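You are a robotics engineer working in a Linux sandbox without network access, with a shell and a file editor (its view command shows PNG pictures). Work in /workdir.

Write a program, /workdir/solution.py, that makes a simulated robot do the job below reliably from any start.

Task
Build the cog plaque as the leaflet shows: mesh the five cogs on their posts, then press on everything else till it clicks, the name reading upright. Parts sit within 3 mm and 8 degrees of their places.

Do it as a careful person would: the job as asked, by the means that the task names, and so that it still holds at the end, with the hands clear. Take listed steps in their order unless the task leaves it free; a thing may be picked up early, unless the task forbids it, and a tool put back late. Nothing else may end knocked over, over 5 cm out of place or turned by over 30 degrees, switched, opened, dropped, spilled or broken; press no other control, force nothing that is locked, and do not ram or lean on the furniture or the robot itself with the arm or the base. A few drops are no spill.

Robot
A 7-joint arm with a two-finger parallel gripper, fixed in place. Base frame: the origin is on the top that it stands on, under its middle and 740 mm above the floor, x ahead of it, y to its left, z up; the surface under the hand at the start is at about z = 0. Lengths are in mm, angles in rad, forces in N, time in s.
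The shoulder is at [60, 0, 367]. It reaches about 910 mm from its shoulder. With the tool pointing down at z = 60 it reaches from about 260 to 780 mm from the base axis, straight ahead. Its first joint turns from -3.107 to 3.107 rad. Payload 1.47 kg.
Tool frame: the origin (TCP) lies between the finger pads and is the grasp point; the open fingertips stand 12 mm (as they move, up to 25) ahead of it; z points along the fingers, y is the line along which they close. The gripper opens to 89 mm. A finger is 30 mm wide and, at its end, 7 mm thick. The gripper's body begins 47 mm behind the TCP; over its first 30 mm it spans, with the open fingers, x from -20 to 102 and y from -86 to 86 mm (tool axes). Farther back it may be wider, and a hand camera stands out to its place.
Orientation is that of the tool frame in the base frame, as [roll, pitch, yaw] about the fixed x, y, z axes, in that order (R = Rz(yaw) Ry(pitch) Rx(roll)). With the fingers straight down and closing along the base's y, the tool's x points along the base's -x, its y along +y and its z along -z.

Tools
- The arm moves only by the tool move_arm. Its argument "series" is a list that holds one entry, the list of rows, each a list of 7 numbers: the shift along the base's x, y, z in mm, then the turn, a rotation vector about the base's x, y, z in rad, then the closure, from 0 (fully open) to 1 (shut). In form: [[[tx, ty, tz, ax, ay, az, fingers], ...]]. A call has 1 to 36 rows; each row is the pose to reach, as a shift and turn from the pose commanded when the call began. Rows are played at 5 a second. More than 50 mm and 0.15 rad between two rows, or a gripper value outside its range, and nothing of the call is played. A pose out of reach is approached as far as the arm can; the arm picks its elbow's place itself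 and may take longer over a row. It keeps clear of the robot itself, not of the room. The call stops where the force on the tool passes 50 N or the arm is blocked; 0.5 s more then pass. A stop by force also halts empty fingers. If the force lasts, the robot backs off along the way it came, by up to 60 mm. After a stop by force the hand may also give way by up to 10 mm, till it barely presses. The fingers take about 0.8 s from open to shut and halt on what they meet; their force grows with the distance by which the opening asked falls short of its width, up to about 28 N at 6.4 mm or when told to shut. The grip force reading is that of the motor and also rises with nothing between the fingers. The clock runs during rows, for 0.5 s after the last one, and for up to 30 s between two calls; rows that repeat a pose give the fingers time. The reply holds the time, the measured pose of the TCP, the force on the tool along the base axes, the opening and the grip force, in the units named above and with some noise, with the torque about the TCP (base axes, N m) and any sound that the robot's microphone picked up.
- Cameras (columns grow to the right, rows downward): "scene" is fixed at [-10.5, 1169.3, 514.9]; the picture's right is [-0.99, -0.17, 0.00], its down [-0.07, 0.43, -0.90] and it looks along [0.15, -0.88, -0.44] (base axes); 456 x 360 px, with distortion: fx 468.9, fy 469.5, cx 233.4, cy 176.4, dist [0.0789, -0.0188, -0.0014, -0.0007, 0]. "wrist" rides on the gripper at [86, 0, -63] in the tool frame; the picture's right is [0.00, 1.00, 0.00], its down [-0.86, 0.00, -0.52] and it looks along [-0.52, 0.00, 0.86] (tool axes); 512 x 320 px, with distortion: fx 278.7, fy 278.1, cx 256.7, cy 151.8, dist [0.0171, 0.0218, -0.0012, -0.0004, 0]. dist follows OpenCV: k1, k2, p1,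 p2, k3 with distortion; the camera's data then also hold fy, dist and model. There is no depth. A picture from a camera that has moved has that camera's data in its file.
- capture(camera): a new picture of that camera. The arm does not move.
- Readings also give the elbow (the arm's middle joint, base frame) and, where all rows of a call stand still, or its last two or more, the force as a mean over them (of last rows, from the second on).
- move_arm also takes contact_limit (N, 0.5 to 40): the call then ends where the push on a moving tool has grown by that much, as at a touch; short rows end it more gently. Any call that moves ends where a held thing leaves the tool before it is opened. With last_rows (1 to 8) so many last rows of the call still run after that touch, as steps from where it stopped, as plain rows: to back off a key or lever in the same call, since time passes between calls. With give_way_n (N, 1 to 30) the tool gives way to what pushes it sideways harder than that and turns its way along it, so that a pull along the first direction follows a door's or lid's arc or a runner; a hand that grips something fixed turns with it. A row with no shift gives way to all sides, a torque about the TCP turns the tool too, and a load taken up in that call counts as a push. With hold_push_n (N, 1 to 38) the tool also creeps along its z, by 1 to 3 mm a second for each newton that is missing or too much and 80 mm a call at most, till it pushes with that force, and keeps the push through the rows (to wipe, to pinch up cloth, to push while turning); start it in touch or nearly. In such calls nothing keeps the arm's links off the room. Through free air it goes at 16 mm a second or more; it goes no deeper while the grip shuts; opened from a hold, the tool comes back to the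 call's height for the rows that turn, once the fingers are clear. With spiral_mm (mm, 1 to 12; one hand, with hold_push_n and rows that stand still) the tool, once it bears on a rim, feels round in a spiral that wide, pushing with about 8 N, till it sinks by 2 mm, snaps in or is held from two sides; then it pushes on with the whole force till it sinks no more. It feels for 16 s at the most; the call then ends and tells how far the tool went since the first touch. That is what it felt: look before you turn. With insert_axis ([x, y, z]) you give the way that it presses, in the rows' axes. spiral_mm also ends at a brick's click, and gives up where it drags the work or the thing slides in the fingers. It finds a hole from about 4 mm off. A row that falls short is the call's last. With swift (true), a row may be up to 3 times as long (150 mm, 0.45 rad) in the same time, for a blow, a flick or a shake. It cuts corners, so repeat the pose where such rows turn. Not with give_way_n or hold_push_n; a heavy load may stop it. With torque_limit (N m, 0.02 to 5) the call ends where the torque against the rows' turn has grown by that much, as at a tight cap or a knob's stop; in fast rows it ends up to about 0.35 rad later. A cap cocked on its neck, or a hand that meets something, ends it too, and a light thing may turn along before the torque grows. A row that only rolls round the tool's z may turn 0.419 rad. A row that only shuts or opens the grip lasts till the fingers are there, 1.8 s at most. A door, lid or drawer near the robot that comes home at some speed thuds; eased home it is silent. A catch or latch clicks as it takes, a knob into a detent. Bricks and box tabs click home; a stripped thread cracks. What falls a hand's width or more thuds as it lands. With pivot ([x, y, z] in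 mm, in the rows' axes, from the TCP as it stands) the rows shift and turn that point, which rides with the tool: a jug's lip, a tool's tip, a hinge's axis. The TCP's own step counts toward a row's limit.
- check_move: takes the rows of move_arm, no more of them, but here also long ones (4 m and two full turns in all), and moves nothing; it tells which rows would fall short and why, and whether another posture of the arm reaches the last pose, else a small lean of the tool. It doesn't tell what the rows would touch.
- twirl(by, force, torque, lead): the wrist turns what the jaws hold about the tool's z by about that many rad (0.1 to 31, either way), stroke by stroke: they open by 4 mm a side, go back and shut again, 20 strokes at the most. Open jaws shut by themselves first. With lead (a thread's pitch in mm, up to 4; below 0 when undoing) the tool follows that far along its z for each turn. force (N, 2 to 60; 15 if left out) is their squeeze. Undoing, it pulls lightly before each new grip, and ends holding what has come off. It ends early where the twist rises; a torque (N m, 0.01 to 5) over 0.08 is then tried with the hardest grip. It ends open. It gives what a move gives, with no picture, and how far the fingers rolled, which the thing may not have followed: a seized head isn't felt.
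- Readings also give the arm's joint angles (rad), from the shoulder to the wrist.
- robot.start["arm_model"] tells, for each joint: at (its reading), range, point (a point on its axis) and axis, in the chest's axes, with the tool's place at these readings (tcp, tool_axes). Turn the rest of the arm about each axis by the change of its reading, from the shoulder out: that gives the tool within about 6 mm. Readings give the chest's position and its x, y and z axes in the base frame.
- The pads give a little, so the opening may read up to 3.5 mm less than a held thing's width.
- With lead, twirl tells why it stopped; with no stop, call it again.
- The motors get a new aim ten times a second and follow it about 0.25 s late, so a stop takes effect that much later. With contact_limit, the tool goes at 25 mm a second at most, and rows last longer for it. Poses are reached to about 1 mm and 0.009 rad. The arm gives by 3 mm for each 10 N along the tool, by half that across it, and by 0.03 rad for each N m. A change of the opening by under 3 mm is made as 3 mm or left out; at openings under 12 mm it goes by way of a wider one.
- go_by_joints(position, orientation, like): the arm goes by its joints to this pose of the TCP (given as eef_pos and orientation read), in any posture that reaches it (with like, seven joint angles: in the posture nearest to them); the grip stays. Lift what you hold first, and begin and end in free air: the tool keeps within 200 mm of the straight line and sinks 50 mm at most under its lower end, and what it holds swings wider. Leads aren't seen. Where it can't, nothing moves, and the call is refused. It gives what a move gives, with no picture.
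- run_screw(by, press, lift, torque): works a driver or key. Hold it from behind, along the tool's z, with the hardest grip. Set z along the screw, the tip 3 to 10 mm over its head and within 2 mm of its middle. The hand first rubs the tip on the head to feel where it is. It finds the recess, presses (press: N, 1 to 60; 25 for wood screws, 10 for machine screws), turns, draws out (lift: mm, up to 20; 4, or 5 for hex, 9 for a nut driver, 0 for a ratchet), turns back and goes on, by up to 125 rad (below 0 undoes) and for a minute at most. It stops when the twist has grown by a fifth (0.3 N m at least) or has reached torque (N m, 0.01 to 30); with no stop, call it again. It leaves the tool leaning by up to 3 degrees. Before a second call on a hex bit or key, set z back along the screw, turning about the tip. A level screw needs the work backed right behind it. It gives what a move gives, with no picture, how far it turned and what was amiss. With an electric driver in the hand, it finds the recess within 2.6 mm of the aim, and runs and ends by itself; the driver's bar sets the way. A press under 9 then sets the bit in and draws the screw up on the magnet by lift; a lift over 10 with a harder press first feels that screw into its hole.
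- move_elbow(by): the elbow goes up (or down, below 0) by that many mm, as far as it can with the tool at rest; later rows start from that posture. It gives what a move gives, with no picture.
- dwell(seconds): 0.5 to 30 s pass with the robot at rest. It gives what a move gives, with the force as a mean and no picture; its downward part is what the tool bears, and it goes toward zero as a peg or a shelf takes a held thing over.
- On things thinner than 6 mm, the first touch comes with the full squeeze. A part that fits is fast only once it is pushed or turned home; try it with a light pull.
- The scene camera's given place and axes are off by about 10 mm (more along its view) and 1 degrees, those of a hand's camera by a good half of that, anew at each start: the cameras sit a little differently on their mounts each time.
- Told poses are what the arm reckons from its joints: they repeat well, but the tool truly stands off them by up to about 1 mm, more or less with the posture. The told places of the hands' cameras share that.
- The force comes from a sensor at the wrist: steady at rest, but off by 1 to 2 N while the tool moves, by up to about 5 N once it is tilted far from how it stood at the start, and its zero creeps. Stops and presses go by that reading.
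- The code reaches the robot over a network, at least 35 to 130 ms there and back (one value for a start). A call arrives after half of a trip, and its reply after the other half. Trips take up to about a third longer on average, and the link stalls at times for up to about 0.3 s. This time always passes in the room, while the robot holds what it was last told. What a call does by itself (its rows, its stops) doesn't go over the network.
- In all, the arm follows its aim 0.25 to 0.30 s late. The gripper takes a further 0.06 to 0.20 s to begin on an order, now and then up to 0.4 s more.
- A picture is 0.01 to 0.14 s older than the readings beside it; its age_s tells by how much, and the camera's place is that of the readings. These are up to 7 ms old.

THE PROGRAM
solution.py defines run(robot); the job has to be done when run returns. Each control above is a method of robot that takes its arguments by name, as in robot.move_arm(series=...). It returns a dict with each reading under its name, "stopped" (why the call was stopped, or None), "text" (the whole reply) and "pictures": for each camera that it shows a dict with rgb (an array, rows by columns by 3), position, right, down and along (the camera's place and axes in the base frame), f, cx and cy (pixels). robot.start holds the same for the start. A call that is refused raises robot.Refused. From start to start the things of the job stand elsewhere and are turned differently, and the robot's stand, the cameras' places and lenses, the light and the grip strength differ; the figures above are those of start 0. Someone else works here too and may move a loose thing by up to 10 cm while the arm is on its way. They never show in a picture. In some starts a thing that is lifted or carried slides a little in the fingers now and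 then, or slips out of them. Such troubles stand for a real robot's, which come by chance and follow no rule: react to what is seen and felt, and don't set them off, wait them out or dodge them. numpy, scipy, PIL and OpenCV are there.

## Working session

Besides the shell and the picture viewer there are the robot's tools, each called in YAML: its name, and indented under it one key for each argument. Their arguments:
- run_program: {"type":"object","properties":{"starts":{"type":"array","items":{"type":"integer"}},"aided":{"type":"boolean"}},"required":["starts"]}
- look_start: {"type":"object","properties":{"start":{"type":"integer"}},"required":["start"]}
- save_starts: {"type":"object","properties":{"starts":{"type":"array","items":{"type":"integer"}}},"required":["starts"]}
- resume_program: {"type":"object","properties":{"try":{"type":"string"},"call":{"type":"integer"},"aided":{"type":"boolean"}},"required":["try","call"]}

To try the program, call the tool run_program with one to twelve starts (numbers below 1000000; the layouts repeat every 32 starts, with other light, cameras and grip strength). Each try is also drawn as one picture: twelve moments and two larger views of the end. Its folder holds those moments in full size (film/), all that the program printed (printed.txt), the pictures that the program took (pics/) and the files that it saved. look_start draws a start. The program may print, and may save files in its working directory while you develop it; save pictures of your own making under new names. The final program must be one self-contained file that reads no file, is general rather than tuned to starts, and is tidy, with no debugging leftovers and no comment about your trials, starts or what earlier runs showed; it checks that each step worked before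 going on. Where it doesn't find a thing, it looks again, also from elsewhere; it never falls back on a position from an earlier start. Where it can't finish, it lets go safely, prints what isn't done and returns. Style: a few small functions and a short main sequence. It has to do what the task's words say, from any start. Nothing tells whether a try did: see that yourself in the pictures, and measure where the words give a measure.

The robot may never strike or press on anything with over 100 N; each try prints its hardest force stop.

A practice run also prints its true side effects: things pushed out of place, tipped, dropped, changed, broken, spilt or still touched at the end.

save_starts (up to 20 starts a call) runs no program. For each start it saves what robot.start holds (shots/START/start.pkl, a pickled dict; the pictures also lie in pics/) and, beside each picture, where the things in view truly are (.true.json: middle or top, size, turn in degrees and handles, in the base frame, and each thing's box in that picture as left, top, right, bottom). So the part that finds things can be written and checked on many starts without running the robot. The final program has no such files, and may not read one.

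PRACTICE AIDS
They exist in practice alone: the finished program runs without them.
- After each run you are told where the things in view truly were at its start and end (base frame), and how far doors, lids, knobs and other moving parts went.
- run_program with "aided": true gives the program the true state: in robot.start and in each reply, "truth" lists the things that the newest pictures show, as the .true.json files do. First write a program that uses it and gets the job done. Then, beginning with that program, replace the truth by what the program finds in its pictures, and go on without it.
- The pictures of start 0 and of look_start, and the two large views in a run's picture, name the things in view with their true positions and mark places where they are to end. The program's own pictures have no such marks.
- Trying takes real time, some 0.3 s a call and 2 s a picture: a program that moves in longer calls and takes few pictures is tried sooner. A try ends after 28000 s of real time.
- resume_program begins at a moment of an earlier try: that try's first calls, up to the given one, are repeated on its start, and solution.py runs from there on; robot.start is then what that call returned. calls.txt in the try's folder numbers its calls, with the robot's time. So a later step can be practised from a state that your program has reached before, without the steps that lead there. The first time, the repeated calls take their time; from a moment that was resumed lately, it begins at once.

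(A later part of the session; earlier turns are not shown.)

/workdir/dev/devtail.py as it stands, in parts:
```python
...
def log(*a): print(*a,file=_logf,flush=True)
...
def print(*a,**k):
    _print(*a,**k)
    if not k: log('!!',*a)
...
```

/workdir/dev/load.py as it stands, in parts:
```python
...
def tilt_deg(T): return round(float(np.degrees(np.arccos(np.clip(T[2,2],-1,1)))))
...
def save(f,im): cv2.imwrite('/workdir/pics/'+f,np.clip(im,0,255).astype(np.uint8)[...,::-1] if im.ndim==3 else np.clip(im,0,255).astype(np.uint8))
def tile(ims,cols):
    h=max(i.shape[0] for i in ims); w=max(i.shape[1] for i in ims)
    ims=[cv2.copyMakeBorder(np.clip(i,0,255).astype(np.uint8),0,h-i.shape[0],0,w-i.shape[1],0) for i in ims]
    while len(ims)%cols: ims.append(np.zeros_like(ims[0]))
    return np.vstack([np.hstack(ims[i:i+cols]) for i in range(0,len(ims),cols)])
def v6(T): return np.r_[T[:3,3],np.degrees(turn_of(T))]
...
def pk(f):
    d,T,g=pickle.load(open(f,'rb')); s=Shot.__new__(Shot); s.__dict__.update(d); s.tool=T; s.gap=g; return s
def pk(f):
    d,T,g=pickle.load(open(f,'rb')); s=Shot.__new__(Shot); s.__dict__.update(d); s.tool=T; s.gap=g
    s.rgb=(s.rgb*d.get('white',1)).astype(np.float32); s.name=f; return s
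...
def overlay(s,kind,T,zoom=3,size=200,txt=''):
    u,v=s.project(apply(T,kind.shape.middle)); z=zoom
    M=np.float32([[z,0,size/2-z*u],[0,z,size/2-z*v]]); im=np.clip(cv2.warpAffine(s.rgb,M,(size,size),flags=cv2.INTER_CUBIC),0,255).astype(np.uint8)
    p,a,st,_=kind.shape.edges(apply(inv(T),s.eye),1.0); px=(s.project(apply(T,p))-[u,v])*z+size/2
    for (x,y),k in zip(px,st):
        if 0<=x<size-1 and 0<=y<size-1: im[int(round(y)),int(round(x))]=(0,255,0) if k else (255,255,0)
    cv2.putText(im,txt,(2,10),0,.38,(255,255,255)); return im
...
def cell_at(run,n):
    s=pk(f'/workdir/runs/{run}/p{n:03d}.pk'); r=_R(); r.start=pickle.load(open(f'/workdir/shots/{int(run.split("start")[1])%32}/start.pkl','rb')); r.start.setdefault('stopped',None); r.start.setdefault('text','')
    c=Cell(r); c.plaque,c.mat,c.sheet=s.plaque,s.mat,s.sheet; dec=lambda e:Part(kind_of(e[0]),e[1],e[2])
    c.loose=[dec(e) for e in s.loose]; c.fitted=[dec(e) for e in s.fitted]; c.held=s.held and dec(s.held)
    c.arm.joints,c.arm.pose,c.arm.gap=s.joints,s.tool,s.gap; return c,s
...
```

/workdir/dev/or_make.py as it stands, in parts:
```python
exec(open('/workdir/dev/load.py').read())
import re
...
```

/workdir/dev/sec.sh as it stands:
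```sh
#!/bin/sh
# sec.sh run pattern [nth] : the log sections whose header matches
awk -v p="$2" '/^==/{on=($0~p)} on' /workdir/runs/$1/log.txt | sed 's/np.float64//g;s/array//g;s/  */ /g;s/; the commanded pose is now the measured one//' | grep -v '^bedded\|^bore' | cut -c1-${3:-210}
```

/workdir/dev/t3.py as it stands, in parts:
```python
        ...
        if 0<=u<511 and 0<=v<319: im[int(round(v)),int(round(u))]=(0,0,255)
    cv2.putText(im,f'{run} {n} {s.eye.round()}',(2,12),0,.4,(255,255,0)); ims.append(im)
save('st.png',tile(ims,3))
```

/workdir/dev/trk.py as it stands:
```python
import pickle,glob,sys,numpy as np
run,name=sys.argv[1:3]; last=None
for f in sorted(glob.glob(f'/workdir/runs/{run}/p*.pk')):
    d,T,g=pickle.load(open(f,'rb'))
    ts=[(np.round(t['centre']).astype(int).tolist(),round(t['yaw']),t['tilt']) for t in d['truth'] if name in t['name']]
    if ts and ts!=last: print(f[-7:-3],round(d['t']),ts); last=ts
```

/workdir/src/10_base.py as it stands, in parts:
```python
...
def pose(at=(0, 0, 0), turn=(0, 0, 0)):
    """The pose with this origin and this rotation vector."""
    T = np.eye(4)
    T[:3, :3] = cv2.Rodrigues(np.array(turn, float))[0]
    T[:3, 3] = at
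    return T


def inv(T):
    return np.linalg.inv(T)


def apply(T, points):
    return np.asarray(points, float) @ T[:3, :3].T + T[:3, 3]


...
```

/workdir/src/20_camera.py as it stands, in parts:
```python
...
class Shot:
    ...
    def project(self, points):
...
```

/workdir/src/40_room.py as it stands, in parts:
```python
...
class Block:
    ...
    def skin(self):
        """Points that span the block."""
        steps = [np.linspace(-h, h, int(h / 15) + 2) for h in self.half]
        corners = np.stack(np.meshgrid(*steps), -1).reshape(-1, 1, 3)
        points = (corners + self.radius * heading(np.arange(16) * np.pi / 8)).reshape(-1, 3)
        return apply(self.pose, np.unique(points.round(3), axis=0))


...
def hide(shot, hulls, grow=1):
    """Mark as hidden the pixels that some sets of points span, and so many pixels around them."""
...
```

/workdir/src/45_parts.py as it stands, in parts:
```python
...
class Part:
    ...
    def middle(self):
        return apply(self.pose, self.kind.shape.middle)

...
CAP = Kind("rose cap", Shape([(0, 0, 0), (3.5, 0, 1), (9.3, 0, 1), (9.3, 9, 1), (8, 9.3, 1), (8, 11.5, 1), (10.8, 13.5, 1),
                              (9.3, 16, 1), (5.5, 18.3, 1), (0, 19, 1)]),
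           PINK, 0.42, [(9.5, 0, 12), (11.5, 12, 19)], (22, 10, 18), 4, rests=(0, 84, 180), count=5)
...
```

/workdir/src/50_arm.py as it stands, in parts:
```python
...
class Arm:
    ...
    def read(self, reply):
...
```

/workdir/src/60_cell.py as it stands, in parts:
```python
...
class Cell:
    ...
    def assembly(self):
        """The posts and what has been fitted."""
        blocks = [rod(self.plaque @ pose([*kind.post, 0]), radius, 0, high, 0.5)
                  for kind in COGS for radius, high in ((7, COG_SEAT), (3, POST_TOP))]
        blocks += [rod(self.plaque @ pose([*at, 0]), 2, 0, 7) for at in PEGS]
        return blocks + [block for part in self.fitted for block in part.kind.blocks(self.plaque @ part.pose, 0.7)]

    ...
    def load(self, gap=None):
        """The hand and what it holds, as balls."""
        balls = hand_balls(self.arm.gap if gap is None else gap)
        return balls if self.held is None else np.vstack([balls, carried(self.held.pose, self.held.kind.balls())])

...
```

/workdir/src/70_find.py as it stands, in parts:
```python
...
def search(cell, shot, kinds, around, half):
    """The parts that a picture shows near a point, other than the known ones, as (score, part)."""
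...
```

```bash
cd /workdir; sed -i 's/np.round(t\[.centre.\]).astype(int).tolist()/np.round(t["centre"],1).tolist()/' dev/trk.py; cat > dev/t13.py <<'E'
import pickle,glob,sys,numpy as np,re
for run in sorted(glob.glob('/workdir/runs/025*')):
    out=[]
    for l in open(run+'/log.txt'):
        if l.startswith('=='): head=l
        m=re.match(r'before press (\d+)',l)
        if m and 'pin' in head:
            n=int(m[1]); d,T,g=pickle.load(open(f'{run}/p{n:03d}.pk','rb')); d2,_,_=pickle.load(open(f'{run}/p{n+1:03d}.pk','rb'))
            f=lambda d:min((t for t in d['truth'] if 'pin' in t['name']),key=lambda t:np.linalg.norm(np.subtract(t['centre'],T[:3,3])[:2]))
            a,b=f(d),f(d2); out.append(f"{n}: {a['centre'][2]}/{a['tilt']}->{b['centre'][2]}/{b['tilt']} off {np.round(T[:2,3]-a['centre'][:2],1)} hand yaw {np.degrees(np.arctan2(T[1,0],T[0,0])):.0f}")
    print(run[-2:],out)
E
python3 dev/t13.py; head -c 1500 runs/025_start41/calls.txt; grep -n 'snap\|click' runs/025_start41/calls.txt | head -3; dev/sec.sh 025_start51 'pin' 330 | grep -v '^marks\|^exam' | sed -n '14,30p'
```

```text
33 ['107: 24.0/0->51.0/0 off [0.  0.2] hand yaw 30']
34 ['86: 24.0/0->51.0/0 off [1.4 0.1] hand yaw -30']
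35 ['149: 24.0/0->14.0/91 off [0.4 0.7] hand yaw -30']
36 ['86: 24.0/0->23.0/0 off [0.5 0.4] hand yaw 75', '102: 24.0/0->23.0/0 off [1.3 0.3] hand yaw 30', '107: 24.0/0->23.0/0 off [1.2 0.6] hand yaw 45']
37 ['91: 24.0/0->23.0/0 off [-0.4  1.5] hand yaw 60', '138: 24.0/0->23.0/0 off [0.3 0.2] hand yaw 60']
40 ['356: 24.0/0->23.0/0 off [0.5 1.3] hand yaw -45', '369: 24.0/0->51.0/0 off [-0.7  0.4] hand yaw -45']
41 ['86: 24.0/0->23.0/0 off [-0.5  0. ] hand yaw -30', '93: 24.0/0->23.0/0 off [-0.7  0.2] hand yaw -45']
43 ['92: 24.0/0->24.0/0 off [ 0.2 -0.5] hand yaw 75']
44 ['104: 24.0/0->23.0/0 off [-0.1 -0.3] hand yaw 30', '121: 24.0/0->23.0/0 off [ 1.1 -0.4] hand yaw -0', '130: 24.0/0->23.0/0 off [ 1.  -0.7] hand yaw 15']
45 ['82: 24.0/0->24.0/2 off [-1.4 -0.4] hand yaw 30', '87: 24.0/0->23.0/0 off [-1.5  1.4] hand yaw 15', '100: 24.0/0->23.0/0 off [-1.1 -0.8] hand yaw 15']
49 ['303: 24.0/0->23.0/0 off [-0.7 -0.4] hand yaw 15', '310: 24.0/0->24.0/0 off [0.4 1.1] hand yaw 15', '318: 24.0/0->23.0/0 off [0.7 0.7] hand yaw -15', '323: 24.0/0->24.0/0 off [-0.9  0.4] hand yaw 15']
51 ['94: 24.0/0->23.0/0 off [0.3 0.2] hand yaw 45']
1 2.0 s move_arm
2 5.2 s go_by_joints
3 8.5 s go_by_joints
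4 9.6 s dwell
5 9.7 s capture
6 12.2 s move_arm
7 13.5 s go_by_joints
8 14.6 s dwell
9 14.6 s capture
10 16.2 s go_by_joints
11 17.2 s dwell
12 17.3 s capture
13 19.6 s go_by_joints
14 20.6 s dwell
15 20.7 s capture
16 23.5 s go_by_joints
17 24.5 s dwell
18 24.6 s capture
19 29.2 s go_by_joints
20 30.3 s dwell
21 30.3 s capture
22 36.9 s go_by_joints
23 38.0 s dwell
24 38.0 s capture
25 43.6 s go_by_joints
26 44.7 s dwell
27 44.8 s capture
28 46.8 s move_arm
29 48.0 s go_by_joints
30 49.0 s dwell
31 49.1 s capture
32 51.0 s go_by_joints
33 52.1 s dwell
34 52.2 s capture
35 53.6 s go_by_joints
36 54.6 s dwell
37 54.7 s capture
38 56.6 s go_by_joints
39 57.7 s dwell
40 57.8 s capture
41 59.9 s go_by_joints
42 61.3 s go_by_joints
43 62.3 s dwell
44 62.4 s capture
45 64.1 s go_by_joints
46 65.1 s go_by_joints
47 66.2 s dwell
48 66.3 s capture
49 67.5 s go_by_joints
50 69.4 s go_by_joints
51 70.6 s dwell
52 70.7 s capture
53 71.9 s go_by_joints
54 73.0 s dwell
55 73.1 s capture
56 75.3 s go_by_joints
57 76.5 s dwell
58 76.5 s capture
59 110.0 s go_by_joints
60 111.1 s dwell
61 111.2 s capture
62 113.3 s go_by_joints
63 114.3 s dwell
64 114.4 s capture
65 117.0 s move_arm
66 119.0 s go_by_joints
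67 120.1 s dwell
68 120.2 s capture
69 121.4 s move_arm
70 122.2 s move_arm
71 123.6 s move_arm
72 124.8 s move_arm
73 126.0 s move_arm
74 127.4 s move_arm
75 129.0 s go_by_joints
76 130.1 s go_by_joints
77 131.1 s dwell
78 131.2 s at [198.4 514.7 13.9] tilt 91 yaw 151.4 key [ 84. -124.9] [-24.7 0. 22. ] 15 27 direct err [ 0.4 -0.3 0.9] tilt 91/91
last look 81 0.41 [ 0.8 0.8 -0.1] err [1. 0.6 0.8] tilt 91/91
short -0.5 shut t 726.2 [209.1 527.3 32.5] F [-0.1 0.6 0.5] gap 14.7 28.5 
in hand 82 0.52 [-1.3 -0.3 0.1] [-0. 0.4 0.2] err [-0.4 0.5 0.4] tilt 11/11
engage beside 1.5 above -0.1 [ 0.1 0.1 -8.3 -1.3 -1.1 -1.2] t 748.9 [336. 447.6 42.9] F [-0.1 0.1 4.5] gap 14.7 27.7 ['the tool went since the first touch: [-0.4, 0.9, -1.3]', 'heard: snap', 'stopped in row 3: it sank and bears again, or is held from two sides']
== pearl pin (116, 70) 751.4
refused [ 1. 0.2 -0. 2.5 1.2 0.2 0.6] [ 0.8 0.2 0. 2.9 2.5 -0.4 -0.1]
at [194.4 -42.2 14. ] tilt 91 yaw -86.0 key [ 0. 20. -11.] [-0.5 5. 26.4] 18 30 loose err [0.4 0.8 0. ] tilt 91/91
last look 85 0.51 [-0.2 -0.1 -0. ] err [0.2 0.7 0. ] tilt 91/91
short -0.0 shut t 802.0 [198.6 -44.7 37.6] F [-0. 0.6 0.2] gap 16.7 27.7 
refused [ 0.2 0.2 0.1 2.8 2.6 -0.6 -0.6] [ 0.6 0.2 0. 2.5 1.8 -0.1 0.2]
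refused [ 0.3 0.2 0.3 2.4 2.1 -0.2 -0.3] [0.9 0.2 0. 2.3 0.9 0.4 1. ]
refused [-0. 1. 1.3 1.8 2.2 -0.8 -0.7] [ 1.2 0.2 0. 2. -0. 0.9 1.9]
set down -1.2 t 820.9 [201.2 518.2 36.9] F [-0.2 0.8 0.4] gap 16.7 28.2 ["stopped in row 9: the force on the tool changed by as much as was asked; the commanded pose now lies on the row's line, as far along as the tool got"]
== pearl pin (116, 70) 823.4
at [198.5 514.7 13.9] tilt 91 yaw 45.5 key [ 84. -124.9] [-24.7 0. 22. ] 15 27 direct err [-0.5 0.7 0.9] tilt 91/91
last look 88 0.44 [-0.1 0. -0.2] err [-0.6 0.6 0.8] tilt 91/91
```

```bash
cd /workdir; awk '$2>774 && $2<790' runs/025_start41/calls.txt; cp solution.py dev/keep_solution.py; cat > solution.py <<'E'
import numpy as np
def show(tag,r):
    print(tag,r['eef_pos'],r['contact_force'],r['finger_gap'],[l for l in r['text'].split('\n') if not l.startswith(('t:','eef','orient','contact_f','ft_t','finger_','joint','elbow','chest'))]); return r
def run(robot):
    show('start',robot.start)
    for f in (8,14,21,28):
        try:
            r=show(f'push {f}',robot.move_arm(series=[[[0,0,0,0,0,0,1]]*6],hold_push_n=f,give_way_n=1,insert_axis=[0,0,-1]))
        except robot.Refused as e:
            print(e); return
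        if 'snap' in r['text']: break
    show('up',robot.move_arm(series=[[[0,0,10,0,0,0,1],[0,0,30,0,0,0,1]]]))
E
```

```text
497 775.9 s go_by_joints
498 777.0 s dwell
499 777.1 s capture
500 778.1 s move_arm
501 780.0 s move_arm
502 781.2 s move_arm
503 782.4 s move_arm
504 783.6 s move_arm
505 784.8 s move_arm
506 786.0 s move_arm
507 787.2 s move_arm
508 789.5 s go_by_joints
```

resume_program:
  try: "025_start41"
  call: 501

```text
start 41: the program ran to its end; ended at 785 s after 3 calls; force stops 0; side effects: none; picture: runs/026_start41/film.png
truly, at the start (base frame, mm): brass cog middle [625.0, -349.0, 15.0], turned 180.0 degrees; steel cog middle [678.0, -270.0, 15.0], turned 116.0 degrees; copper cog middle [809.0, -177.0, 14.0], turned 87.0 degrees; teal cog middle [615.0, -257.0, 15.0], turned -111.0 degrees; iron cog middle [777.0, -264.0, 15.0], turned 126.0 degrees; pink rose cap middle [689.0, -213.0, 15.0], turned 177.0 degrees; pink rose cap middle [230.0, -371.0, 15.0], turned 126.0 degrees; pink rose cap middle [543.0, -67.0, 9.0], turned 9.0 degrees; pink rose cap middle [128.0, -306.0, 15.0], turned 95.0 degrees; pink rose cap middle [639.0, -41.0, 9.0], turned 97.0 degrees; pearl pin middle [109.0, -213.0, 13.0], turned 100.0 degrees; pearl pin middle [30.0, -265.0, 7.0], turned -88.0 degrees; pearl pin middle [182.0, -451.0, 7.0], turned -170.0 degrees; pearl pin middle [103.0, -383.0, 13.0], turned -91.0 degrees; crank knob middle [197.0, -433.0, 6.0], turned 85.0 degrees; clock dial middle [233.0, -314.0, 11.0], turned -152.0 degrees
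truly, at the end (base frame, mm): brass cog middle [492.0, -287.0, 33.0], turned -178.0 degrees; steel cog middle [449.0, -311.0, 33.0], turned 112.0 degrees; copper cog middle [418.0, -283.0, 33.0], turned -143.0 degrees; teal cog middle [383.0, -310.0, 33.0], turned -34.0 degrees; iron cog middle [347.0, -288.0, 33.0], turned 99.0 degrees; pink rose cap middle [418.0, -284.0, 51.0], turned -177.0 degrees; pink rose cap middle [491.0, -288.0, 51.0], turned -172.0 degrees; pink rose cap middle [383.0, -310.0, 51.0], turned -158.0 degrees; pink rose cap middle [449.0, -312.0, 51.0], turned -172.0 degrees; pink rose cap middle [347.0, -287.0, 51.0], turned 43.0 degrees; pearl pin middle [113.0, -212.0, 14.0], turned 12.0 degrees; pearl pin middle [541.0, -209.0, 23.0], turned 81.0 degrees; pearl pin middle [540.0, -349.0, 23.0], turned -32.0 degrees; pearl pin middle [107.0, -383.0, 14.0], turned -3.0 degrees; crank knob middle [468.0, -288.0, 48.0], turned -142.0 degrees; clock dial middle [233.0, -314.0, 11.0], turned -152.0 degrees
start [539.2, -348.7, 59.6] [0.3, -0.2, 0.3] 0.0 ["stopped in row 5: the force on the tool changed by as much as was asked; the commanded pose now lies on the row's line, as far along as the tool got"]
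push 8 [540.0, -349.2, 58.3] [-0.6, 0.7, 7.6] 0.0 ['mean force: [-0.93, 0.76, 6.69]']
push 14 [539.1, -348.4, 58.0] [-1.1, 0.8, 12.3] 0.0 ['mean force: [-2.08, 1.7, 12.58]', 'heard: snap']
up [535.2, -345.8, 78.7] [0.4, -0.1, -0.4] 0.0 []
```

```bash
cd /workdir; dev/sec.sh 025_start35 'knob' 250 | grep -v '^marks\|^exam\|^crank' | head -14;  dev/sec.sh 025_start35 'pin' 250 | grep -v '^marks\|^exam\|^crank' | grep -B3 'get round' | head -12; head -3 runs/025_start35/log.txt; grep -h '^survey\|^bear' runs/025*/log.txt | sed 's/  */ /g' | cut -c1-150; grep -c '' runs/025*/log.txt
```

```text
== crank knob (-67.5, 8.5) 285.2
at [ 26.4 -293.5 11.1] tilt 90 yaw -93.6 key [ 84. -228.6] [-34.8 -0. 23.8] 13 25 direct err [ 1.4 0.5 -0.9] tilt 90/89
last look 49 0.59 [-0.5 -1.6 -0.1] err [ 0.9 -0.6 -1. ] tilt 90/89
short 2.4 shut t 323.4 [ 45.2 -295.6 33.4] F [0.4 0.2 0.2] gap 25.2 0.1 ["stopped in row 3: the force on the tool changed by as much as was asked; the commanded pose now lies on the row's line, as far along as the tool got"]
!! the fingers did not get round the crank knob; trying again
== crank knob (-67.5, 8.5) 325.4
at [ 26. -294.6 11.1] tilt 90 yaw 85.9 key [ 84. -228.6] [-34.8 0. 23.8] 13 25 direct err [ 1. 0.4 -0.9] tilt 90/88
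last look 56 0.59 [-0.6 -1.5 -0.1] err [ 0.4 -0.8 -1. ] tilt 90/88
short 2.5 shut t 364.2 [ 44.8 -296.3 33.5] F [-0.3 0.4 0.6] gap 25.2 0.1 ["stopped in row 3: the force on the tool changed by as much as was asked; the commanded pose now lies on the row's line, as far along as the tool got"]
!! the fingers did not get round the crank knob; trying again
== crank knob (-67.5, 8.5) 366.1
at [ 26. -294.5 11.1] tilt 90 yaw 85.7 key [ 78. -169.6] [-34.3 -0. 28.4] 13 25 direct err [ 1. 0.5 -0.9] tilt 90/88
last look 63 0.54 [-0.3 -1.7 -0.1] err [ 0.7 -0.7 -1. ] tilt 90/88
short 2.9 shut t 405.2 [ 48.4 -297.5 34.4] F [-0.4 0.1 0.3] gap 25.2 0.8 ["stopped in row 3: the force on the tool changed by as much as was asked; the commanded pose now lies on the row's line, as far along as the tool got"]
at [ 84.2 -310.9 12.2] tilt 91 yaw 127.3 key [ 84. -125.1] [-24.7 -0. 21.5] 15 27 direct err [ 2.2 0.1 -1.8] tilt 91/91
last look 135 0.54 [-0.5 -0.6 -0.1] err [ 1.7 -0.2 -1.9] tilt 91/91
short 3.0 shut t 887.6 [ 99.1 -308.6 33.6] F [-0.7 0.4 0.8] gap 27.1 0.0 ["stopped in row 4: the force on the tool changed by as much as was asked; the commanded pose now lies on the row's line, as far along as the tool got"]
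!! the fingers did not get round the pearl pin; trying again
--
at [ 523.3 -201.1 12.2] tilt 91 yaw -50.7 key [ 84. -125.1] [-24.7 0. 21.5] 15 27 direct err [ 2.3 1.9 -1.8] tilt 91/91
last look 141 0.47 [-1. -0.8 -0.1] err [ 1.2 1.2 -1.9] tilt 91/91
short 3.0 shut t 944.3 [ 531.5 -189.6 33.7] F [-1. -0.2 0.6] gap 27.1 0.3 ["stopped in row 3: the force on the tool changed by as much as was asked; the commanded pose now lies on the row's line, as far along as the tool got"]
!! the fingers did not get round the pearl pin; trying again
--
at [ 523. -201.1 12.1] tilt 91 yaw 151.2 key [ 84. -124.9] [-24.7 0. 22. ] 15 27 direct err [ 2. 1.9 -1.9] tilt 91/91
last look 144 0.45 [-0.4 -0.4 -0.1] err [ 1.7 1.5 -2. ] tilt 91/91
bearings 40.3 [-3.2  3.2 -4.7  0.3 -0.4 -0.5] [ 326.  -278.5   18.6   -0.    -0.  -179.8] True
survey 72.3 []
== brass cog (-67.5, 8.5) 72.3
bearings 44.8 [ 0.9 -1.1 5.9 -0.2 -0.2 -0. ] [277.9 274.2 20.6 0. 0. -89.9] True
survey 75.4 []
bearings 41.7 [ 5.7 1.2 -7.2 0.5 -0.2 -0.2] [ 425.2 -279.3 19.9 -0. -0. -179.9] True
survey 78.9 []
bearings 40.3 [-3.2 3.2 -4.7 0.3 -0.4 -0.5] [ 326. -278.5 18.6 -0. -0. -179.8] True
survey 72.3 []
bearings 46.0 [ 3.7 3.8 10.2 0.1 0.1 0.1] [279.4 325.4 20. -0. -0. -90. ] True
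survey 84.2 []
bearings 43.1 [ 1. 4.4 -3.9 0.4 0.4 0.2] [279. 375.5 20.4 0. 0. -89.9] True
survey 72.8 []
bearings 43.0 [-8.4 4.8 0.6 -0.1 -0.3 -0.5] [ 424.2 -278.6 20.5 0. 0. 179.9] True
survey 77.8 []
bearings 44.7 [ 5.7 -7.2 -6.3 -0.2 -0.4 0.4] [ 424. -278.6 20.2 0. 0. 179.7] True
survey 76.5 []
bearings 45.7 [ 1.9 1.6 2.1 0.1 0.2 -0.3] [279.1 324.8 20. -0. -0. -90. ] True
survey 81.0 []
bearings 45.0 [-0.2 -2.4 5.4 -0.2 -0.5 0.7] [ 497.6 101.9 19.4 -0. -0. -135.3] True
survey 78.0 []
bearings 44.8 [ 0.6 -4.5 -9.3 -0.3 -0.8 0.3] [ 497.2 103.5 19.8 -0. -0. -135. ] True
survey 75.8 []
bearings 45.2 [-0.8 0.1 1.7 -0.4 0.2 -0.2] [ 497.7 103.3 20.6 -0. -0. -135. ] True
survey 81.3 []
bearings 44.9 [ 0.1 2.9 9.8 -0.5 0.1 0.1] [278.3 324.9 20.4 -0. -0. -90.1] True
survey 80.9 []
runs/025_start33/log.txt:219
runs/025_start34/log.txt:196
runs/025_start35/log.txt:484
runs/025_start36/log.txt:219
runs/025_start37/log.txt:290
runs/025_start40/log.txt:332
runs/025_start41/log.txt:301
runs/025_start43/log.txt:224
runs/025_start44/log.txt:278
runs/025_start45/log.txt:204
runs/025_start49/log.txt:251
runs/025_start51/log.txt:198
```

```bash
cd /workdir; for r in 33 34 36 37 40 41 43 44 45 49 51; do echo "--- $r: $(grep '^!!\|^??' runs/025_start$r/log.txt | cut -c1-140 | sed 's/; trying again//; s/  */ /g' | uniq -c | tr '\n' '|' | sed 's/  */ /g' | cut -c1-700)"; done; cat > dev/t13.py <<'E'
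exec(open('/workdir/dev/load.py').read())
ims=[]
for run in ('025_start40','025_start49'):
    c,s=cell_at(run,17)
    ts={}
    for n in range(1,18):
        for t in pk(f'/workdir/runs/{run}/p{n:03d}.pk').truth:
            if 'cap' in t['name']: ts[tuple(t['centre'])]=t
    c,s=cell_at(run,18)
    for t in ts.values():
        m=apply(inv(c.mat),t['centre']); d=min(np.linalg.norm(p.middle-t['centre']) for p in c.loose if p.kind is CAP)
        print(run,t['centre'],t['tilt'],m,round(d))
        if d>15:
            for n in range(9,18):
                s=pk(f'/workdir/runs/{run}/p{n:03d}.pk'); px=s.project(np.array(t['centre']))
                if (px>0).all() and (px<s.size).all():
                    hide(s,[b.skin() for b in c.assembly()],2)
                    s.rgb[s.hidden>0]*=[1,0.6,1.3]
                    ims.append(overlay(s,CAP,pose(np.subtract(t['centre'],Z*9.5)),2.5,200,f'{run} {n}'))
    print([ (p.middle.round(),tilt_deg(p.pose)) for p in c.loose if p.kind is CAP])
save('a.png',tile(ims,6))
E
python3 dev/t13.py
```

```text
--- 33:  1 ?? t 935.0 [344.8 146.2 64.1] gap 0.0 stopped in row 18: the held thing left the tool; the commanded pose is now the measured one []| 1 !! the move was stopped: stopped in row 18: the held thing left the tool; the commanded pose is now the measured one|
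--- 34: 
--- 36:  1 ?? t 327.9 [191.2 702.4 73.4] gap 0.0 stopped in row 3: the held thing left the tool; the commanded pose is now the measured one []| 1 !! the iron cog has slipped out| 1 ?? t 886.0 [321.5 445.3 126.5] gap 0.0 the held thing left the tool; the commanded pose is now the measured one []| 1 !! the move was stopped: the held thing left the tool; the commanded pose is now the measured one|
--- 37:  1 !! the pearl pin does not click| 4 !! the pearl pin does not find its place| 1 ?? t 1103.2 [349.8 490.3 80. ] gap 14.7 None ['heard: pop']|
--- 40:  1 ?? t 129.4 [ 624.5 -348.8 75. ] gap 0.0 stopped in row 3: the held thing left the tool; the commanded pose is now the measured one []| 1 !! the brass cog has slipped out| 1 ?? t 237.4 [ 743. -418.3 77. ] gap 0.0 stopped in row 3: the held thing left the tool; the commanded pose is now the measured one []| 1 !! the copper cog has slipped out| 1 !! there is no place to set the crank knob down| 1 !! the crank knob does not stand in its place| 1 !! the crank knob does not click| 10 !! no rose cap is found| 1 !! GAVE UP the rose cap could not be fitted|
--- 41:  1 !! the pearl pin does not click| 3 !! the pearl pin does not find its place| 1 !! GAVE UP the pearl pin could not be fitted|
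--- 43:  1 !! the crank knob does not click|
--- 44:  1 !! the fingers did not get round the brass cog| 2 !! the crank knob does not click|
--- 45: 
--- 49:  10 !! no rose cap is found| 1 !! GAVE UP the rose cap could not be fitted| 1 !! the pearl pin does not click| 1 ?? t 2147.1 [630.1 135.6 80.1] gap 14.8 None ['heard: pop']|
--- 51: 
025_start40 [533.0, -94.0, 9.0] 0 [-108.32 -184.85    8.47] 1
025_start40 [430.0, -392.0, 15.0] 0 [ -6.06 113.4   14.47] 5
025_start40 [602.0, -26.0, 9.0] 0 [-177.15 -253.02    8.47] 2
025_start40 [177.0, -407.0, 15.0] 0 [246.91 129.03  14.47] 4
025_start40 [650.0, -140.0, 12.0] 25 [-225.43 -139.14   11.47] 2
[(array([ 176., -405.,   18.]), 1), (array([ 428., -390.,   19.]), 7), (array([532., -94.,   9.]), 9), (array([ 650., -140.,   10.]), 2), (array([601., -25.,   7.]), 9)]
025_start49 [366.0, 215.0, 9.0] 0 [  14.1  -172.12    8.41] 1
025_start49 [577.0, 10.0, 15.0] 0 [  9.99 122.04  14.41] 3
025_start49 [633.0, 370.0, 15.0] 0 [-284.26  -92.79   14.41] 4
025_start49 [213.0, -162.0, 13.0] 24 [388.94 -13.89  12.41] 2
025_start49 [407.0, 236.0, 9.0] 0 [ -29.73 -157.96    8.41] 1
[(array([407., 236.,   9.]), 6), (array([ 213., -162.,   11.]), 0), (array([634., 369.,  18.]), 6), (array([576.,  10.,  18.]), 6), (array([366., 214.,  10.]), 3)]Traceback (most recent call last):
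  File "/workdir/dev/t13.py", line 21, in <module>
    save('a.png',tile(ims,6))
                 ~~~~^^^^^^^
  File "<string>", line 13, in tile
ValueError: max() iterable argument is empty
```

View /workdir/pics/a.png

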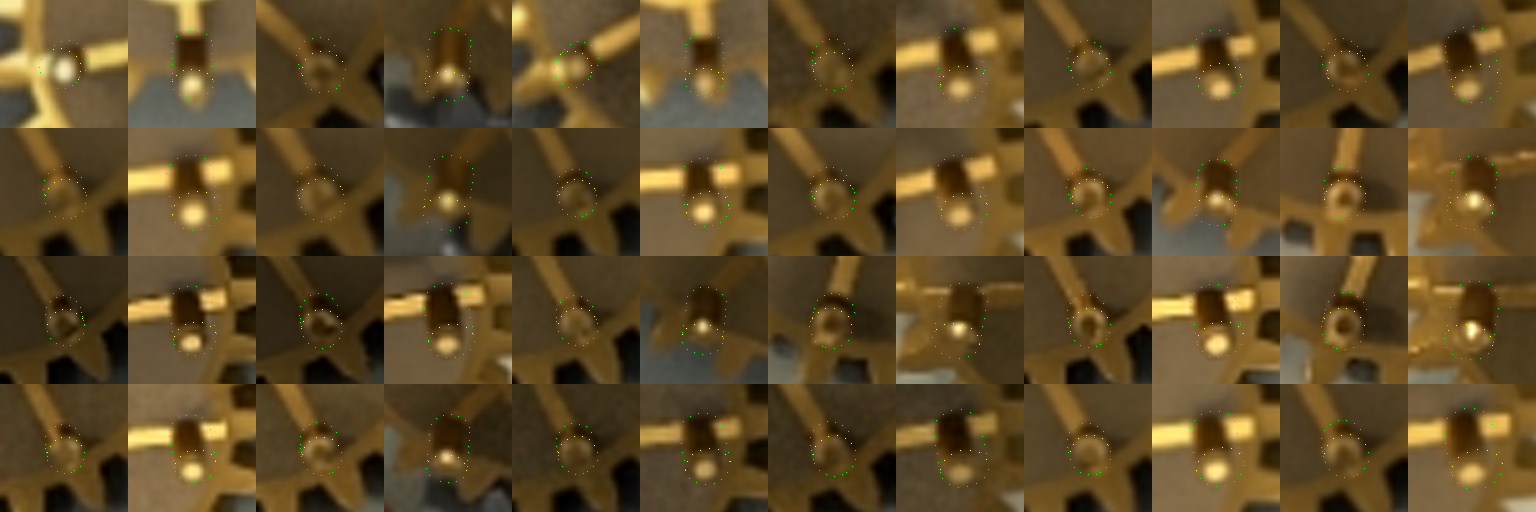

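```bash
cd /workdir; dev/sec.sh 025_start49 'pin' 260 | grep -v '^marks\|^exam' | sed -n '6,32p'; dev/sec.sh 025_start49 'cap' 200 | grep  '^exam\|^==\|^!!' | head -20; dev/sec.sh 025_start40 'cap' 200 | grep  '^exam\|^==\|^!!' | head -14
```

```text
== pearl pin (-116, -70) 1975.3
at [423.3 -83.9 14. ] tilt 91 yaw 137.0 key [ 84. -124.9] [-24.7 0. 22. ] 15 27 direct err [-0.7 -0.9 1. ] tilt 91/91
last look 294 0.4 [-0.5 -0.6 -0.1] err [-1.2 -1.6 1. ] tilt 91/91
short -0.4 shut t 1993.0 [415.8 -97.5 32.8] F [-0.2 -0.4 0.3] gap 14.8 28.1 
in hand 295 0.56 [-1.5 -0.3 -0.1] [-0. -0.8 0.2] err [-0.3 1. 1.5] tilt 12/11
engage beside 1.8 above -0.3 [-0.1 0.7 -8.5 -0.1 -0.6 -1.1] t 2017.0 [519.6 245.1 42. ] F [-1.5 -0.1 5. ] gap 14.8 27.6 ['the tool went since the first touch: [-0.3, 0.8, -1.5]', 'heard: snap', 'stopped in row 3: it sank and bears again, or is held from two si
== pearl pin (-116, 70) 2020.3
at [230.5 -83.5 14.1] tilt 91 yaw -105.0 key [ 7.5 -20. 0. ] [ 12. -11.9 19.3] 24 36 loose err [-0.5 0.5 0.1] tilt 91/91
last look 298 0.39 [-0.2 -0.2 -0.1] err [-0.8 0.2 0. ] tilt 91/91
short -0.3 shut t 2062.8 [233.2 -80.3 36. ] F [-0.5 -0.1 -0.1] gap 23.6 28.3 
set down -0.8 t 2071.3 [408.2 -87.7 32.9] F [-0.4 -0.2 0.6] gap 23.6 28.5 ["stopped in row 10: the force on the tool changed by as much as was asked; the commanded pose now lies on the row's line, as far along as the tool got"]
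== pearl pin (-116, 70) 2073.9
at [419.3 -89.5 14. ] tilt 91 yaw 8.6 key [ 84. -124.9] [-24.7 -0. 22. ] 15 27 direct err [ 0.3 -0.5 1. ] tilt 91/91
last look 301 0.41 [-0.4 -0.1 -0.1] err [-0. -0.7 1. ] tilt 91/91
short -0.4 shut t 2090.9 [ 419.4 -104.9 32.8] F [-0.6 0.1 0.5] gap 14.8 28.1 
in hand 302 0.50 [-0.4 -0.4 0.1] [ 0. 0.6 -0.1] err [0.2 0.9 1.4] tilt 10/10
engage beside 1.8 above 1.4 [-0.2 0.9 -6.7 -0.1 -1.3 -0.6] t 2106.1 [624.8 150.4 44.2] F [-1. -0.5 3. ] gap 14.8 28.2 ['the tool went since the first touch: [0.1, 0.2, -6.9]', 'stopped in row 3: it sank and bears again, or is held from two sides']
before press 303 0.57 [ 0.9 -1.6 -0.9 -6.1 0.2 -0. ]
touch -1.4 t 2119.3 [629.4 135.6 60. ] F [-0.6 -0.5 1. ] gap 0.0 22.7 ["stopped in row 5: the force on the tool changed by as much as was asked; the commanded pose now lies on the row's line, as far along as the tool got"]
push 8 t 2120.6 [630.8 135.8 59.3] F [-1.6 -0.6 5.6] gap 0.0 22.0 
push 14 t 2121.8 [631.4 136.2 58.9] F [-4. -1. 11.8] gap 0.0 21.7 
push 21 t 2123.1 [632.3 136.4 58.7] F [-8.1 -1.8 19.9] gap 0.0 22.3 
push 28 t 2124.3 [632.7 136.4 58.5] F [-11.2 -2.7 26.8] gap 0.0 22.5 
push 35 t 2125.8 [633.2 136.5 58.4] F [-14.5 -3.4 34. ] gap 0.0 22.2 
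!! the pearl pin does not click; trying again
== pearl pin (-116, 70) 2127.0
at [629.9 135.5 24.5] tilt 0 yaw -1.1 key [ 0. -183.5] [ 0. 0. 33.] 15 27 direct err [-0.1 0.5 1.5] tilt 0/0
== rose cap (-67.5, 8.5) 407.9
examine 51 [(0.68), (0.48)] tilt 17
== rose cap (-24.6, 33) 447.7
examine 55 [(0.54), (0.54)] tilt 7
== rose cap (6.8, 5) 483.6
examine 59 [(0.65), (0.53)] tilt 11
== rose cap (42.3, 31.8) 525.5
examine 63 [(0.58), (0.49)] tilt 8
== rose cap (77.6, 9.3) 562.6
examine 67 [(0.76), (0.0)] tilt 4
examine 78 [(0.78), (0.0)] tilt 4
examine 89 [(0.77), (0.0)] tilt 4
!! no rose cap is found; trying again
== rose cap (77.6, 9.3) 704.2
examine 100 [(0.78), (0.0)] tilt 4
examine 111 [(0.79), (0.0)] tilt 4
!! no rose cap is found; trying again
== rose cap (77.6, 9.3) 839.6
examine 122 [(0.78), (0.0)] tilt 4
examine 133 [(0.77), (0.0)] tilt 4
== rose cap (-67.5, 8.5) 916.7
examine 123 [(0.72), (0.55)] tilt 2
== rose cap (-24.6, 33) 955.5
examine 128 [(0.68), (0.49)] tilt 4
== rose cap (6.8, 5) 995.5
examine 132 [(0.73), (0.49)] tilt 4
== rose cap (42.3, 31.8) 1031.3
examine 136 [(0.64), (0.48)] tilt 16
== rose cap (77.6, 9.3) 1069.4
!! no rose cap is found; trying again
== rose cap (77.6, 9.3) 1181.2
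!! no rose cap is found; trying again
== rose cap (77.6, 9.3) 1301.6
!! no rose cap is found; trying again
```

```bash
cd /workdir; dev/sec.sh 025_start49 'pin' 260 | grep -v '^marks\|^exam' | sed -n '33,42p'; awk '$2>2116 && $2<2150' runs/025_start49/calls.txt | tr '\n' ';'; cat > dev/t13.py <<'E'
exec(open('/workdir/dev/load.py').read())
ims=[]
for run,ns,at in (('025_start49',(67,68),(577,10,15)),('025_start40',(141,142),(430,-392,15))):
    for n in ns:
        s=pk(f'/workdir/runs/{run}/p{n:03d}.pk'); im=s.rgb.copy(); im[s.hidden>0]*=[1,0.7,1.2]
        u,v=s.project(np.array(at,float)); cv2.circle(im,(int(u),int(v)),25,(0,255,0),1); ims.append(im); print(apply(inv(s.mat),s.eye), v6(inv(s.mat)@s.sheet))
save('a.png',tile(ims,2))
E
python3 dev/t13.py
```

```text
last look 306 0.52 [ 0.3 0. -0.1] err [0.2 0.6 1.5] tilt 0/0
short -0.3 shut t 2145.7 [630.1 136.2 45.3] F [-0.7 0. 0.9] gap 14.8 27.9 
?? t 2147.1 [630.1 135.6 80.1] gap 14.8 None ['heard: pop']
in hand 307 0.48 [-0.7 -0. 0.3] [ 0.1 -1.7 -0.1] err [ 0.1 -0.1 2.4] tilt 2/1
plaque again [-0.2 0.9 -0.3 0. 0. -0.4]
in hand 309 0.48 [-0.7 -0. 0.3] [ 0.1 -1.8 -0. ] err [-0.6 -0.3 1.6] tilt 0/3
engage beside 1.0 above 1.5 [ 0.1 -1. -6.5 1. 0.1 -0.1] t 2169.7 [629.2 133.5 46.6] F [-1.3 -0.7 4. ] gap 14.8 27.6 ['the tool went since the first touch: [-1.0, -0.3, 0.3]', 'stopped in row 3: it sank and bears again, or is held from two sides']
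before press 310 0.61 [-0.1 -1.9 -0.3 -6. 1.1 0. ]
touch -1.2 t 2178.7 [630.1 134.5 60.2] F [-0.4 -0.2 0.7] gap 0.0 22.2 ['heard: snap', "stopped in row 5: the force on the tool changed by as much as was asked; the commanded pose now lies on the row's line, as far along as the tool got"]
== pearl pin (116, 70) 2179.9
1355 2116.2 s dwell;1356 2116.3 s capture;1357 2117.4 s move_arm;1358 2119.3 s move_arm;1359 2120.6 s move_arm;1360 2121.8 s move_arm;1361 2123.1 s move_arm;1362 2124.3 s move_arm;1363 2125.8 s move_arm;1364 2127.0 s move_arm;1365 2128.5 s go_by_joints;1366 2129.6 s dwell;1367 2129.7 s capture;1368 2132.2 s go_by_joints;1369 2133.3 s dwell;1370 2133.4 s capture;1371 2137.0 s move_arm;1372 2138.1 s go_by_joints;1373 2139.2 s dwell;1374 2139.3 s capture;1375 2140.4 s move_arm;1376 2141.3 s move_arm;1377 2142.8 s move_arm;1378 2144.3 s move_arm;1379 2145.7 s move_arm;1380 2147.1 s move_arm;1381 2149.1 s go_by_joints;[ -6.18 135.96 189.87] [ 57.09 243.82 132.76  62.97  -2.2   -3.59]
[ 85.82 181.6  145.55] [ 57.09 243.82 132.76  62.97  -2.2   -3.59]
[-256.11 -200.67  289.07] [-20.13 228.39 132.76  62.99  -1.1   -1.79]
[-336.39  -62.48  289.47] [-20.13 228.39 132.76  62.99  -1.1   -1.79]
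```

View /workdir/pics/a.png

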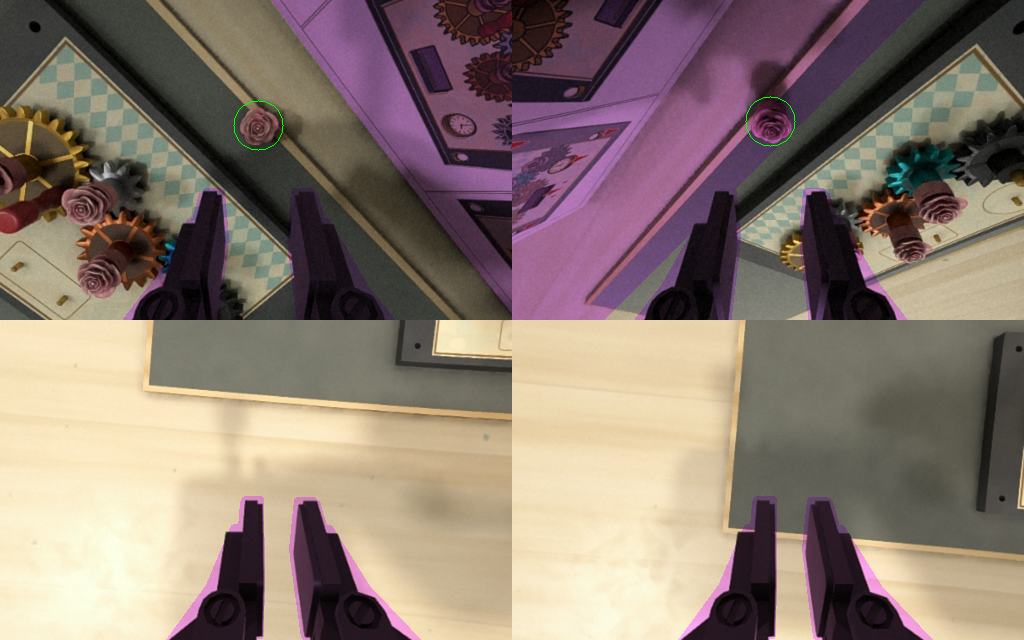

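```bash
cd /workdir; python3 - <<'E'
import re,glob,numpy as np
for f in sorted(glob.glob('runs/025*/log.txt')):
    for l in open(f):
        if l.startswith('=='): head=' '.join(l.split()[1:3])
        if l.startswith('in hand'):
            vs=[np.array(x.split(),float) for x in re.findall(r'\[([^\]]*)\]',l)]
            m=re.search(r'tilt (\d+)/(\d+)',l); y=re.search(r'yaw (-?\d+)/(-?\d+)',l)
            dy=abs((int(y[1])-int(y[2])+180)%360-180) if y and ('dial' in head or 'name' in head or 'brass' in head) else 0
            if len(vs)>2 and (np.linalg.norm(vs[0])>2.2 or abs(vs[1]).max()>4 or np.linalg.norm(vs[2])>2.8 or abs(int(m[1])-int(m[2]))>3 or dy>2): print(f[14:16],head,re.sub(' +',' ',l.strip()))
E
dev/sec.sh 025_start35 'dial' 250; python3 dev/trk.py 025_start35 dial | tail -3;  python3 dev/trk.py 025_start37 dial | tail -3; python3 dev/trk.py 025_start33 dial | tail -3
```

```text
33 steel cog in hand 37 0.36 [ 0.5 0.2 -0.1] [-0.1 1.2 4.6] err [-0.6 -1.6 -0.3] tilt 1/1 yaw 69/-147
33 pearl pin in hand 115 0.34 [-1.7 0. -0.1] [-0.1 -0.7 0. ] err [-0.5 -0.6 2.9] tilt 12/13
33 name plate in hand 126 0.62 [ 2.1 -0.1 -0. ] [-0. 1.1 -0.5] err [-0.7 0.3 2.8] tilt 1/0 yaw -90/-90
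35 steel cog in hand 26 0.33 [-0.7 0.2 -0.1] [ 0.2 0.8 -8.9] err [ 0.4 0.1 -0.9] tilt 1/0 yaw 32/66
35 teal cog in hand 36 0.54 [ 0. -0.1 -0. ] [-0. 0.2 -4.9] err [ 0.4 1.3 -1.7] tilt 0/0 yaw 46/-75
35 dial (64.2, in hand 243 0.53 [-0.2 -0.1 -0. ] [-0.1 0.3 0.2] err [ 1.4 0.1 -1.6] tilt 0/1 yaw -179/-59
36 dial (64.2, in hand 111 0.49 [-0.3 0.4 0. ] [ 0.2 -0.3 -0.1] err [0.5 0.7 0.3] tilt 0/0 yaw -90/-87
37 copper cog in hand 31 0.53 [ 0.2 0.2 -0. ] [-0.1 0.1 -8.1] err [ 0.1 -0.5 0.1] tilt 0/0 yaw -69/79
37 iron cog in hand 41 0.25 [0.3 0.2 0. ] [-0. -0.5 7.8] err [ 0.6 -0.8 0.1] tilt 1/1 yaw -48/96
37 pearl pin in hand 100 0.63 [-0.4 0.1 -0.4] [-0.1 -3.1 -0.2] err [ 0.6 -0.8 0.2] tilt 16/22
37 pearl pin in hand 101 0.42 [-0.1 0.4 -0.3] [-0.1 -2.8 -0.2] err [ 0.8 0.1 -1.6] tilt 90/96
37 pearl pin in hand 106 0.54 [-1.3 -0.2 -0.2] [-0.1 -1.3 0.1] err [0.8 0.2 1.1] tilt 13/18
37 pearl pin in hand 107 0.41 [-1.2 0.1 -0.4] [ 0.1 -3.1 0. ] err [0.8 1.8 0.1] tilt 92/96
37 pearl pin in hand 116 0.52 [-1. 0. -0.7] [ 0. -5.1 0. ] err [ 0.4 -0.5 1. ] tilt 17/25
37 pearl pin in hand 117 0.27 [-0.6 0.2 -0.6] [ 0. -4.4 0.1] err [ 1.2 1.4 -0.8] tilt 89/101
37 pearl pin in hand 122 0.55 [-0.1 -0.2 0. ] [0. 0. 0.1] err [0.2 0.1 1.3] tilt 13/17
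37 pearl pin in hand 123 0.22 [-0.4 -0.6 -0.6] [ 0.1 -4.8 0.2] err [-0.1 1.9 -1.4] tilt 95/109
40 brass cog in hand 24 0.55 [-0.1 0.3 -0. ] [-0.3 0.2 0.5] err [-0.7 -0.6 1.3] tilt 0/0 yaw -180/131
40 crank knob in hand 81 0.11 [-1.5 1. -0.1] [ 0.1 -0.4 -0. ] err [ 1.9 15.8 -7. ] tilt 1/119
40 rose cap in hand 139 0.52 [-1.2 0.2 0.4] [ 0.1 -5.6 0.7] err [-0.9 0.1 0.1] tilt 6/5
41 brass cog in hand 21 0.58 [-0.2 0.1 0. ] [ 0.1 -0.1 6.1] err [-0.4 -0.3 0.8] tilt 0/0 yaw -174/-174
41 copper cog in hand 31 0.58 [-0.4 0.1 0. ] [-0. -0.2 -5.2] err [ 0.6 -1.4 1. ] tilt 0/1 yaw 147/-149
41 pearl pin in hand 92 0.63 [-0.7 0.5 0.1] [ 0. 1.3 -0.1] err [-0.7 1.1 2.6] tilt 10/10
41 pearl pin in hand 102 0.42 [-1.1 0.3 -0.8] [-0. -6.8 -0.1] err [-1.8 -0.9 0.1] tilt 19/30
41 pearl pin in hand 103 0.34 [-0.2 -0.1 0.2] [0. 1.5 0.1] err [-0.7 -0. -1.2] tilt 82/109
41 pearl pin in hand 112 0.60 [-1. 0.2 -0.4] [ 0.1 -3.7 0.1] err [-0.7 -0.7 0.5] tilt 15/21
41 pearl pin in hand 113 0.48 [-1.1 -0.4 -0.5] [ 0.2 -4. 0.4] err [ 0.2 -0. 0.1] tilt 90/96
43 brass cog in hand 21 0.54 [ 0.4 0.4 -0. ] [0.2 0. 0.1] err [ 0.6 -0.8 -0.2] tilt 0/0 yaw -90/-139
44 brass cog in hand 24 0.52 [-0. 0. -0.] [-0. -0.2 0.1] err [-0.5 -1.2 -0.1] tilt 0/0 yaw -135/176
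44 steel cog in hand 29 0.52 [-0.4 0.2 -0.1] [ 0.1 0.8 -7.7] err [-0.5 -1. -0.4] tilt 1/0 yaw 77/40
44 crank knob in hand 79 0.58 [-2.2 -0.2 0.6] [-0.1 -2.5 -0.3] err [-0.1 -0.9 1.3] tilt 2/2
45 brass cog in hand 21 0.59 [-0.5 -0.1 0. ] [0.1 0. 4.6] err [-0.5 0.5 0.3] tilt 0/0 yaw -130/-130
45 steel cog in hand 26 0.32 [-0.3 -0.1 0. ] [ 0.1 -0.1 -8. ] err [-0.6 0.4 0.4] tilt 0/1 yaw 3/-142
45 copper cog in hand 31 0.56 [ 0.2 -0. -0. ] [ 0.2 -0.1 8.3] err [-1.2 0.4 0.1] tilt 0/0 yaw 60/17
51 brass cog in hand 21 0.40 [ 3.2 -0.1 -0.1] [0.1 1.8 1.8] err [ 0.9 -1.4 3. ] tilt 2/2 yaw -88/-88
== dial (64.2, -52) 1666.9
examine 240 [(0.56), (0.37)] tilt 1
at [ 157.1 -299.1 9.6] tilt 0 yaw -5.4 key [ 0. -157.] [ 0. -0. 27.] 34 46 direct err [ 1.1 0.9 -1.4] tilt 0/0 yaw -5/114
last look 242 0.5 [-0.6 -0.9 -0. ] err [ 0.5 0. -1.4] tilt 0/0 yaw -6/114
short 0.2 shut t 1690.8 [ 156.8 -299.6 31.8] F [-0.9 -0.5 0.2] gap 34.0 28.2 
in hand 243 0.53 [-0.2 -0.1 -0. ] [-0.1 0.3 0.2] err [ 1.4 0.1 -1.6] tilt 0/1 yaw -179/-59
marks [0.7 0.2 0.1 0.4]
engage beside 0.3 above 1.4 [-0.1 0.3 -4.6 -0.2 0.2 0.3] t 1706.8 [ 261.5 -227. 47.1] F [-1.2 -0.4 4.1] gap 34.0 28.3 ['the tool went since the first touch: [-0.6, -0.5, 0.3]', 'stopped in row 3: it sank and bears again, or is held from two sides']
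push 12 t 1707.9 [ 261.9 -226.8 45.7] F [-1.8 2.7 9.3] gap 34.0 27.3 ['heard: snap']
p243 1700 [([261.0, -227.0, 45.0], -59, 1)]
p244 1719 [([261.0, -227.0, 25.0], -59, 0)]
p248 1770 [([260.0, -227.0, 25.0], -59, 0)]
p123 1079 [([370.0, 194.0, 11.0], -31, 0)]
p142 1275 [([227.0, 312.0, 45.0], -91, 0)]
p143 1292 [([226.0, 312.0, 25.0], -91, 0)]
p001 9 [([304.0, 90.0, 11.0], -90, 0)]
p119 1112 [([227.0, 211.0, 46.0], -91, 0)]
p120 1123 [([226.0, 211.0, 25.0], -91, 0)]
```

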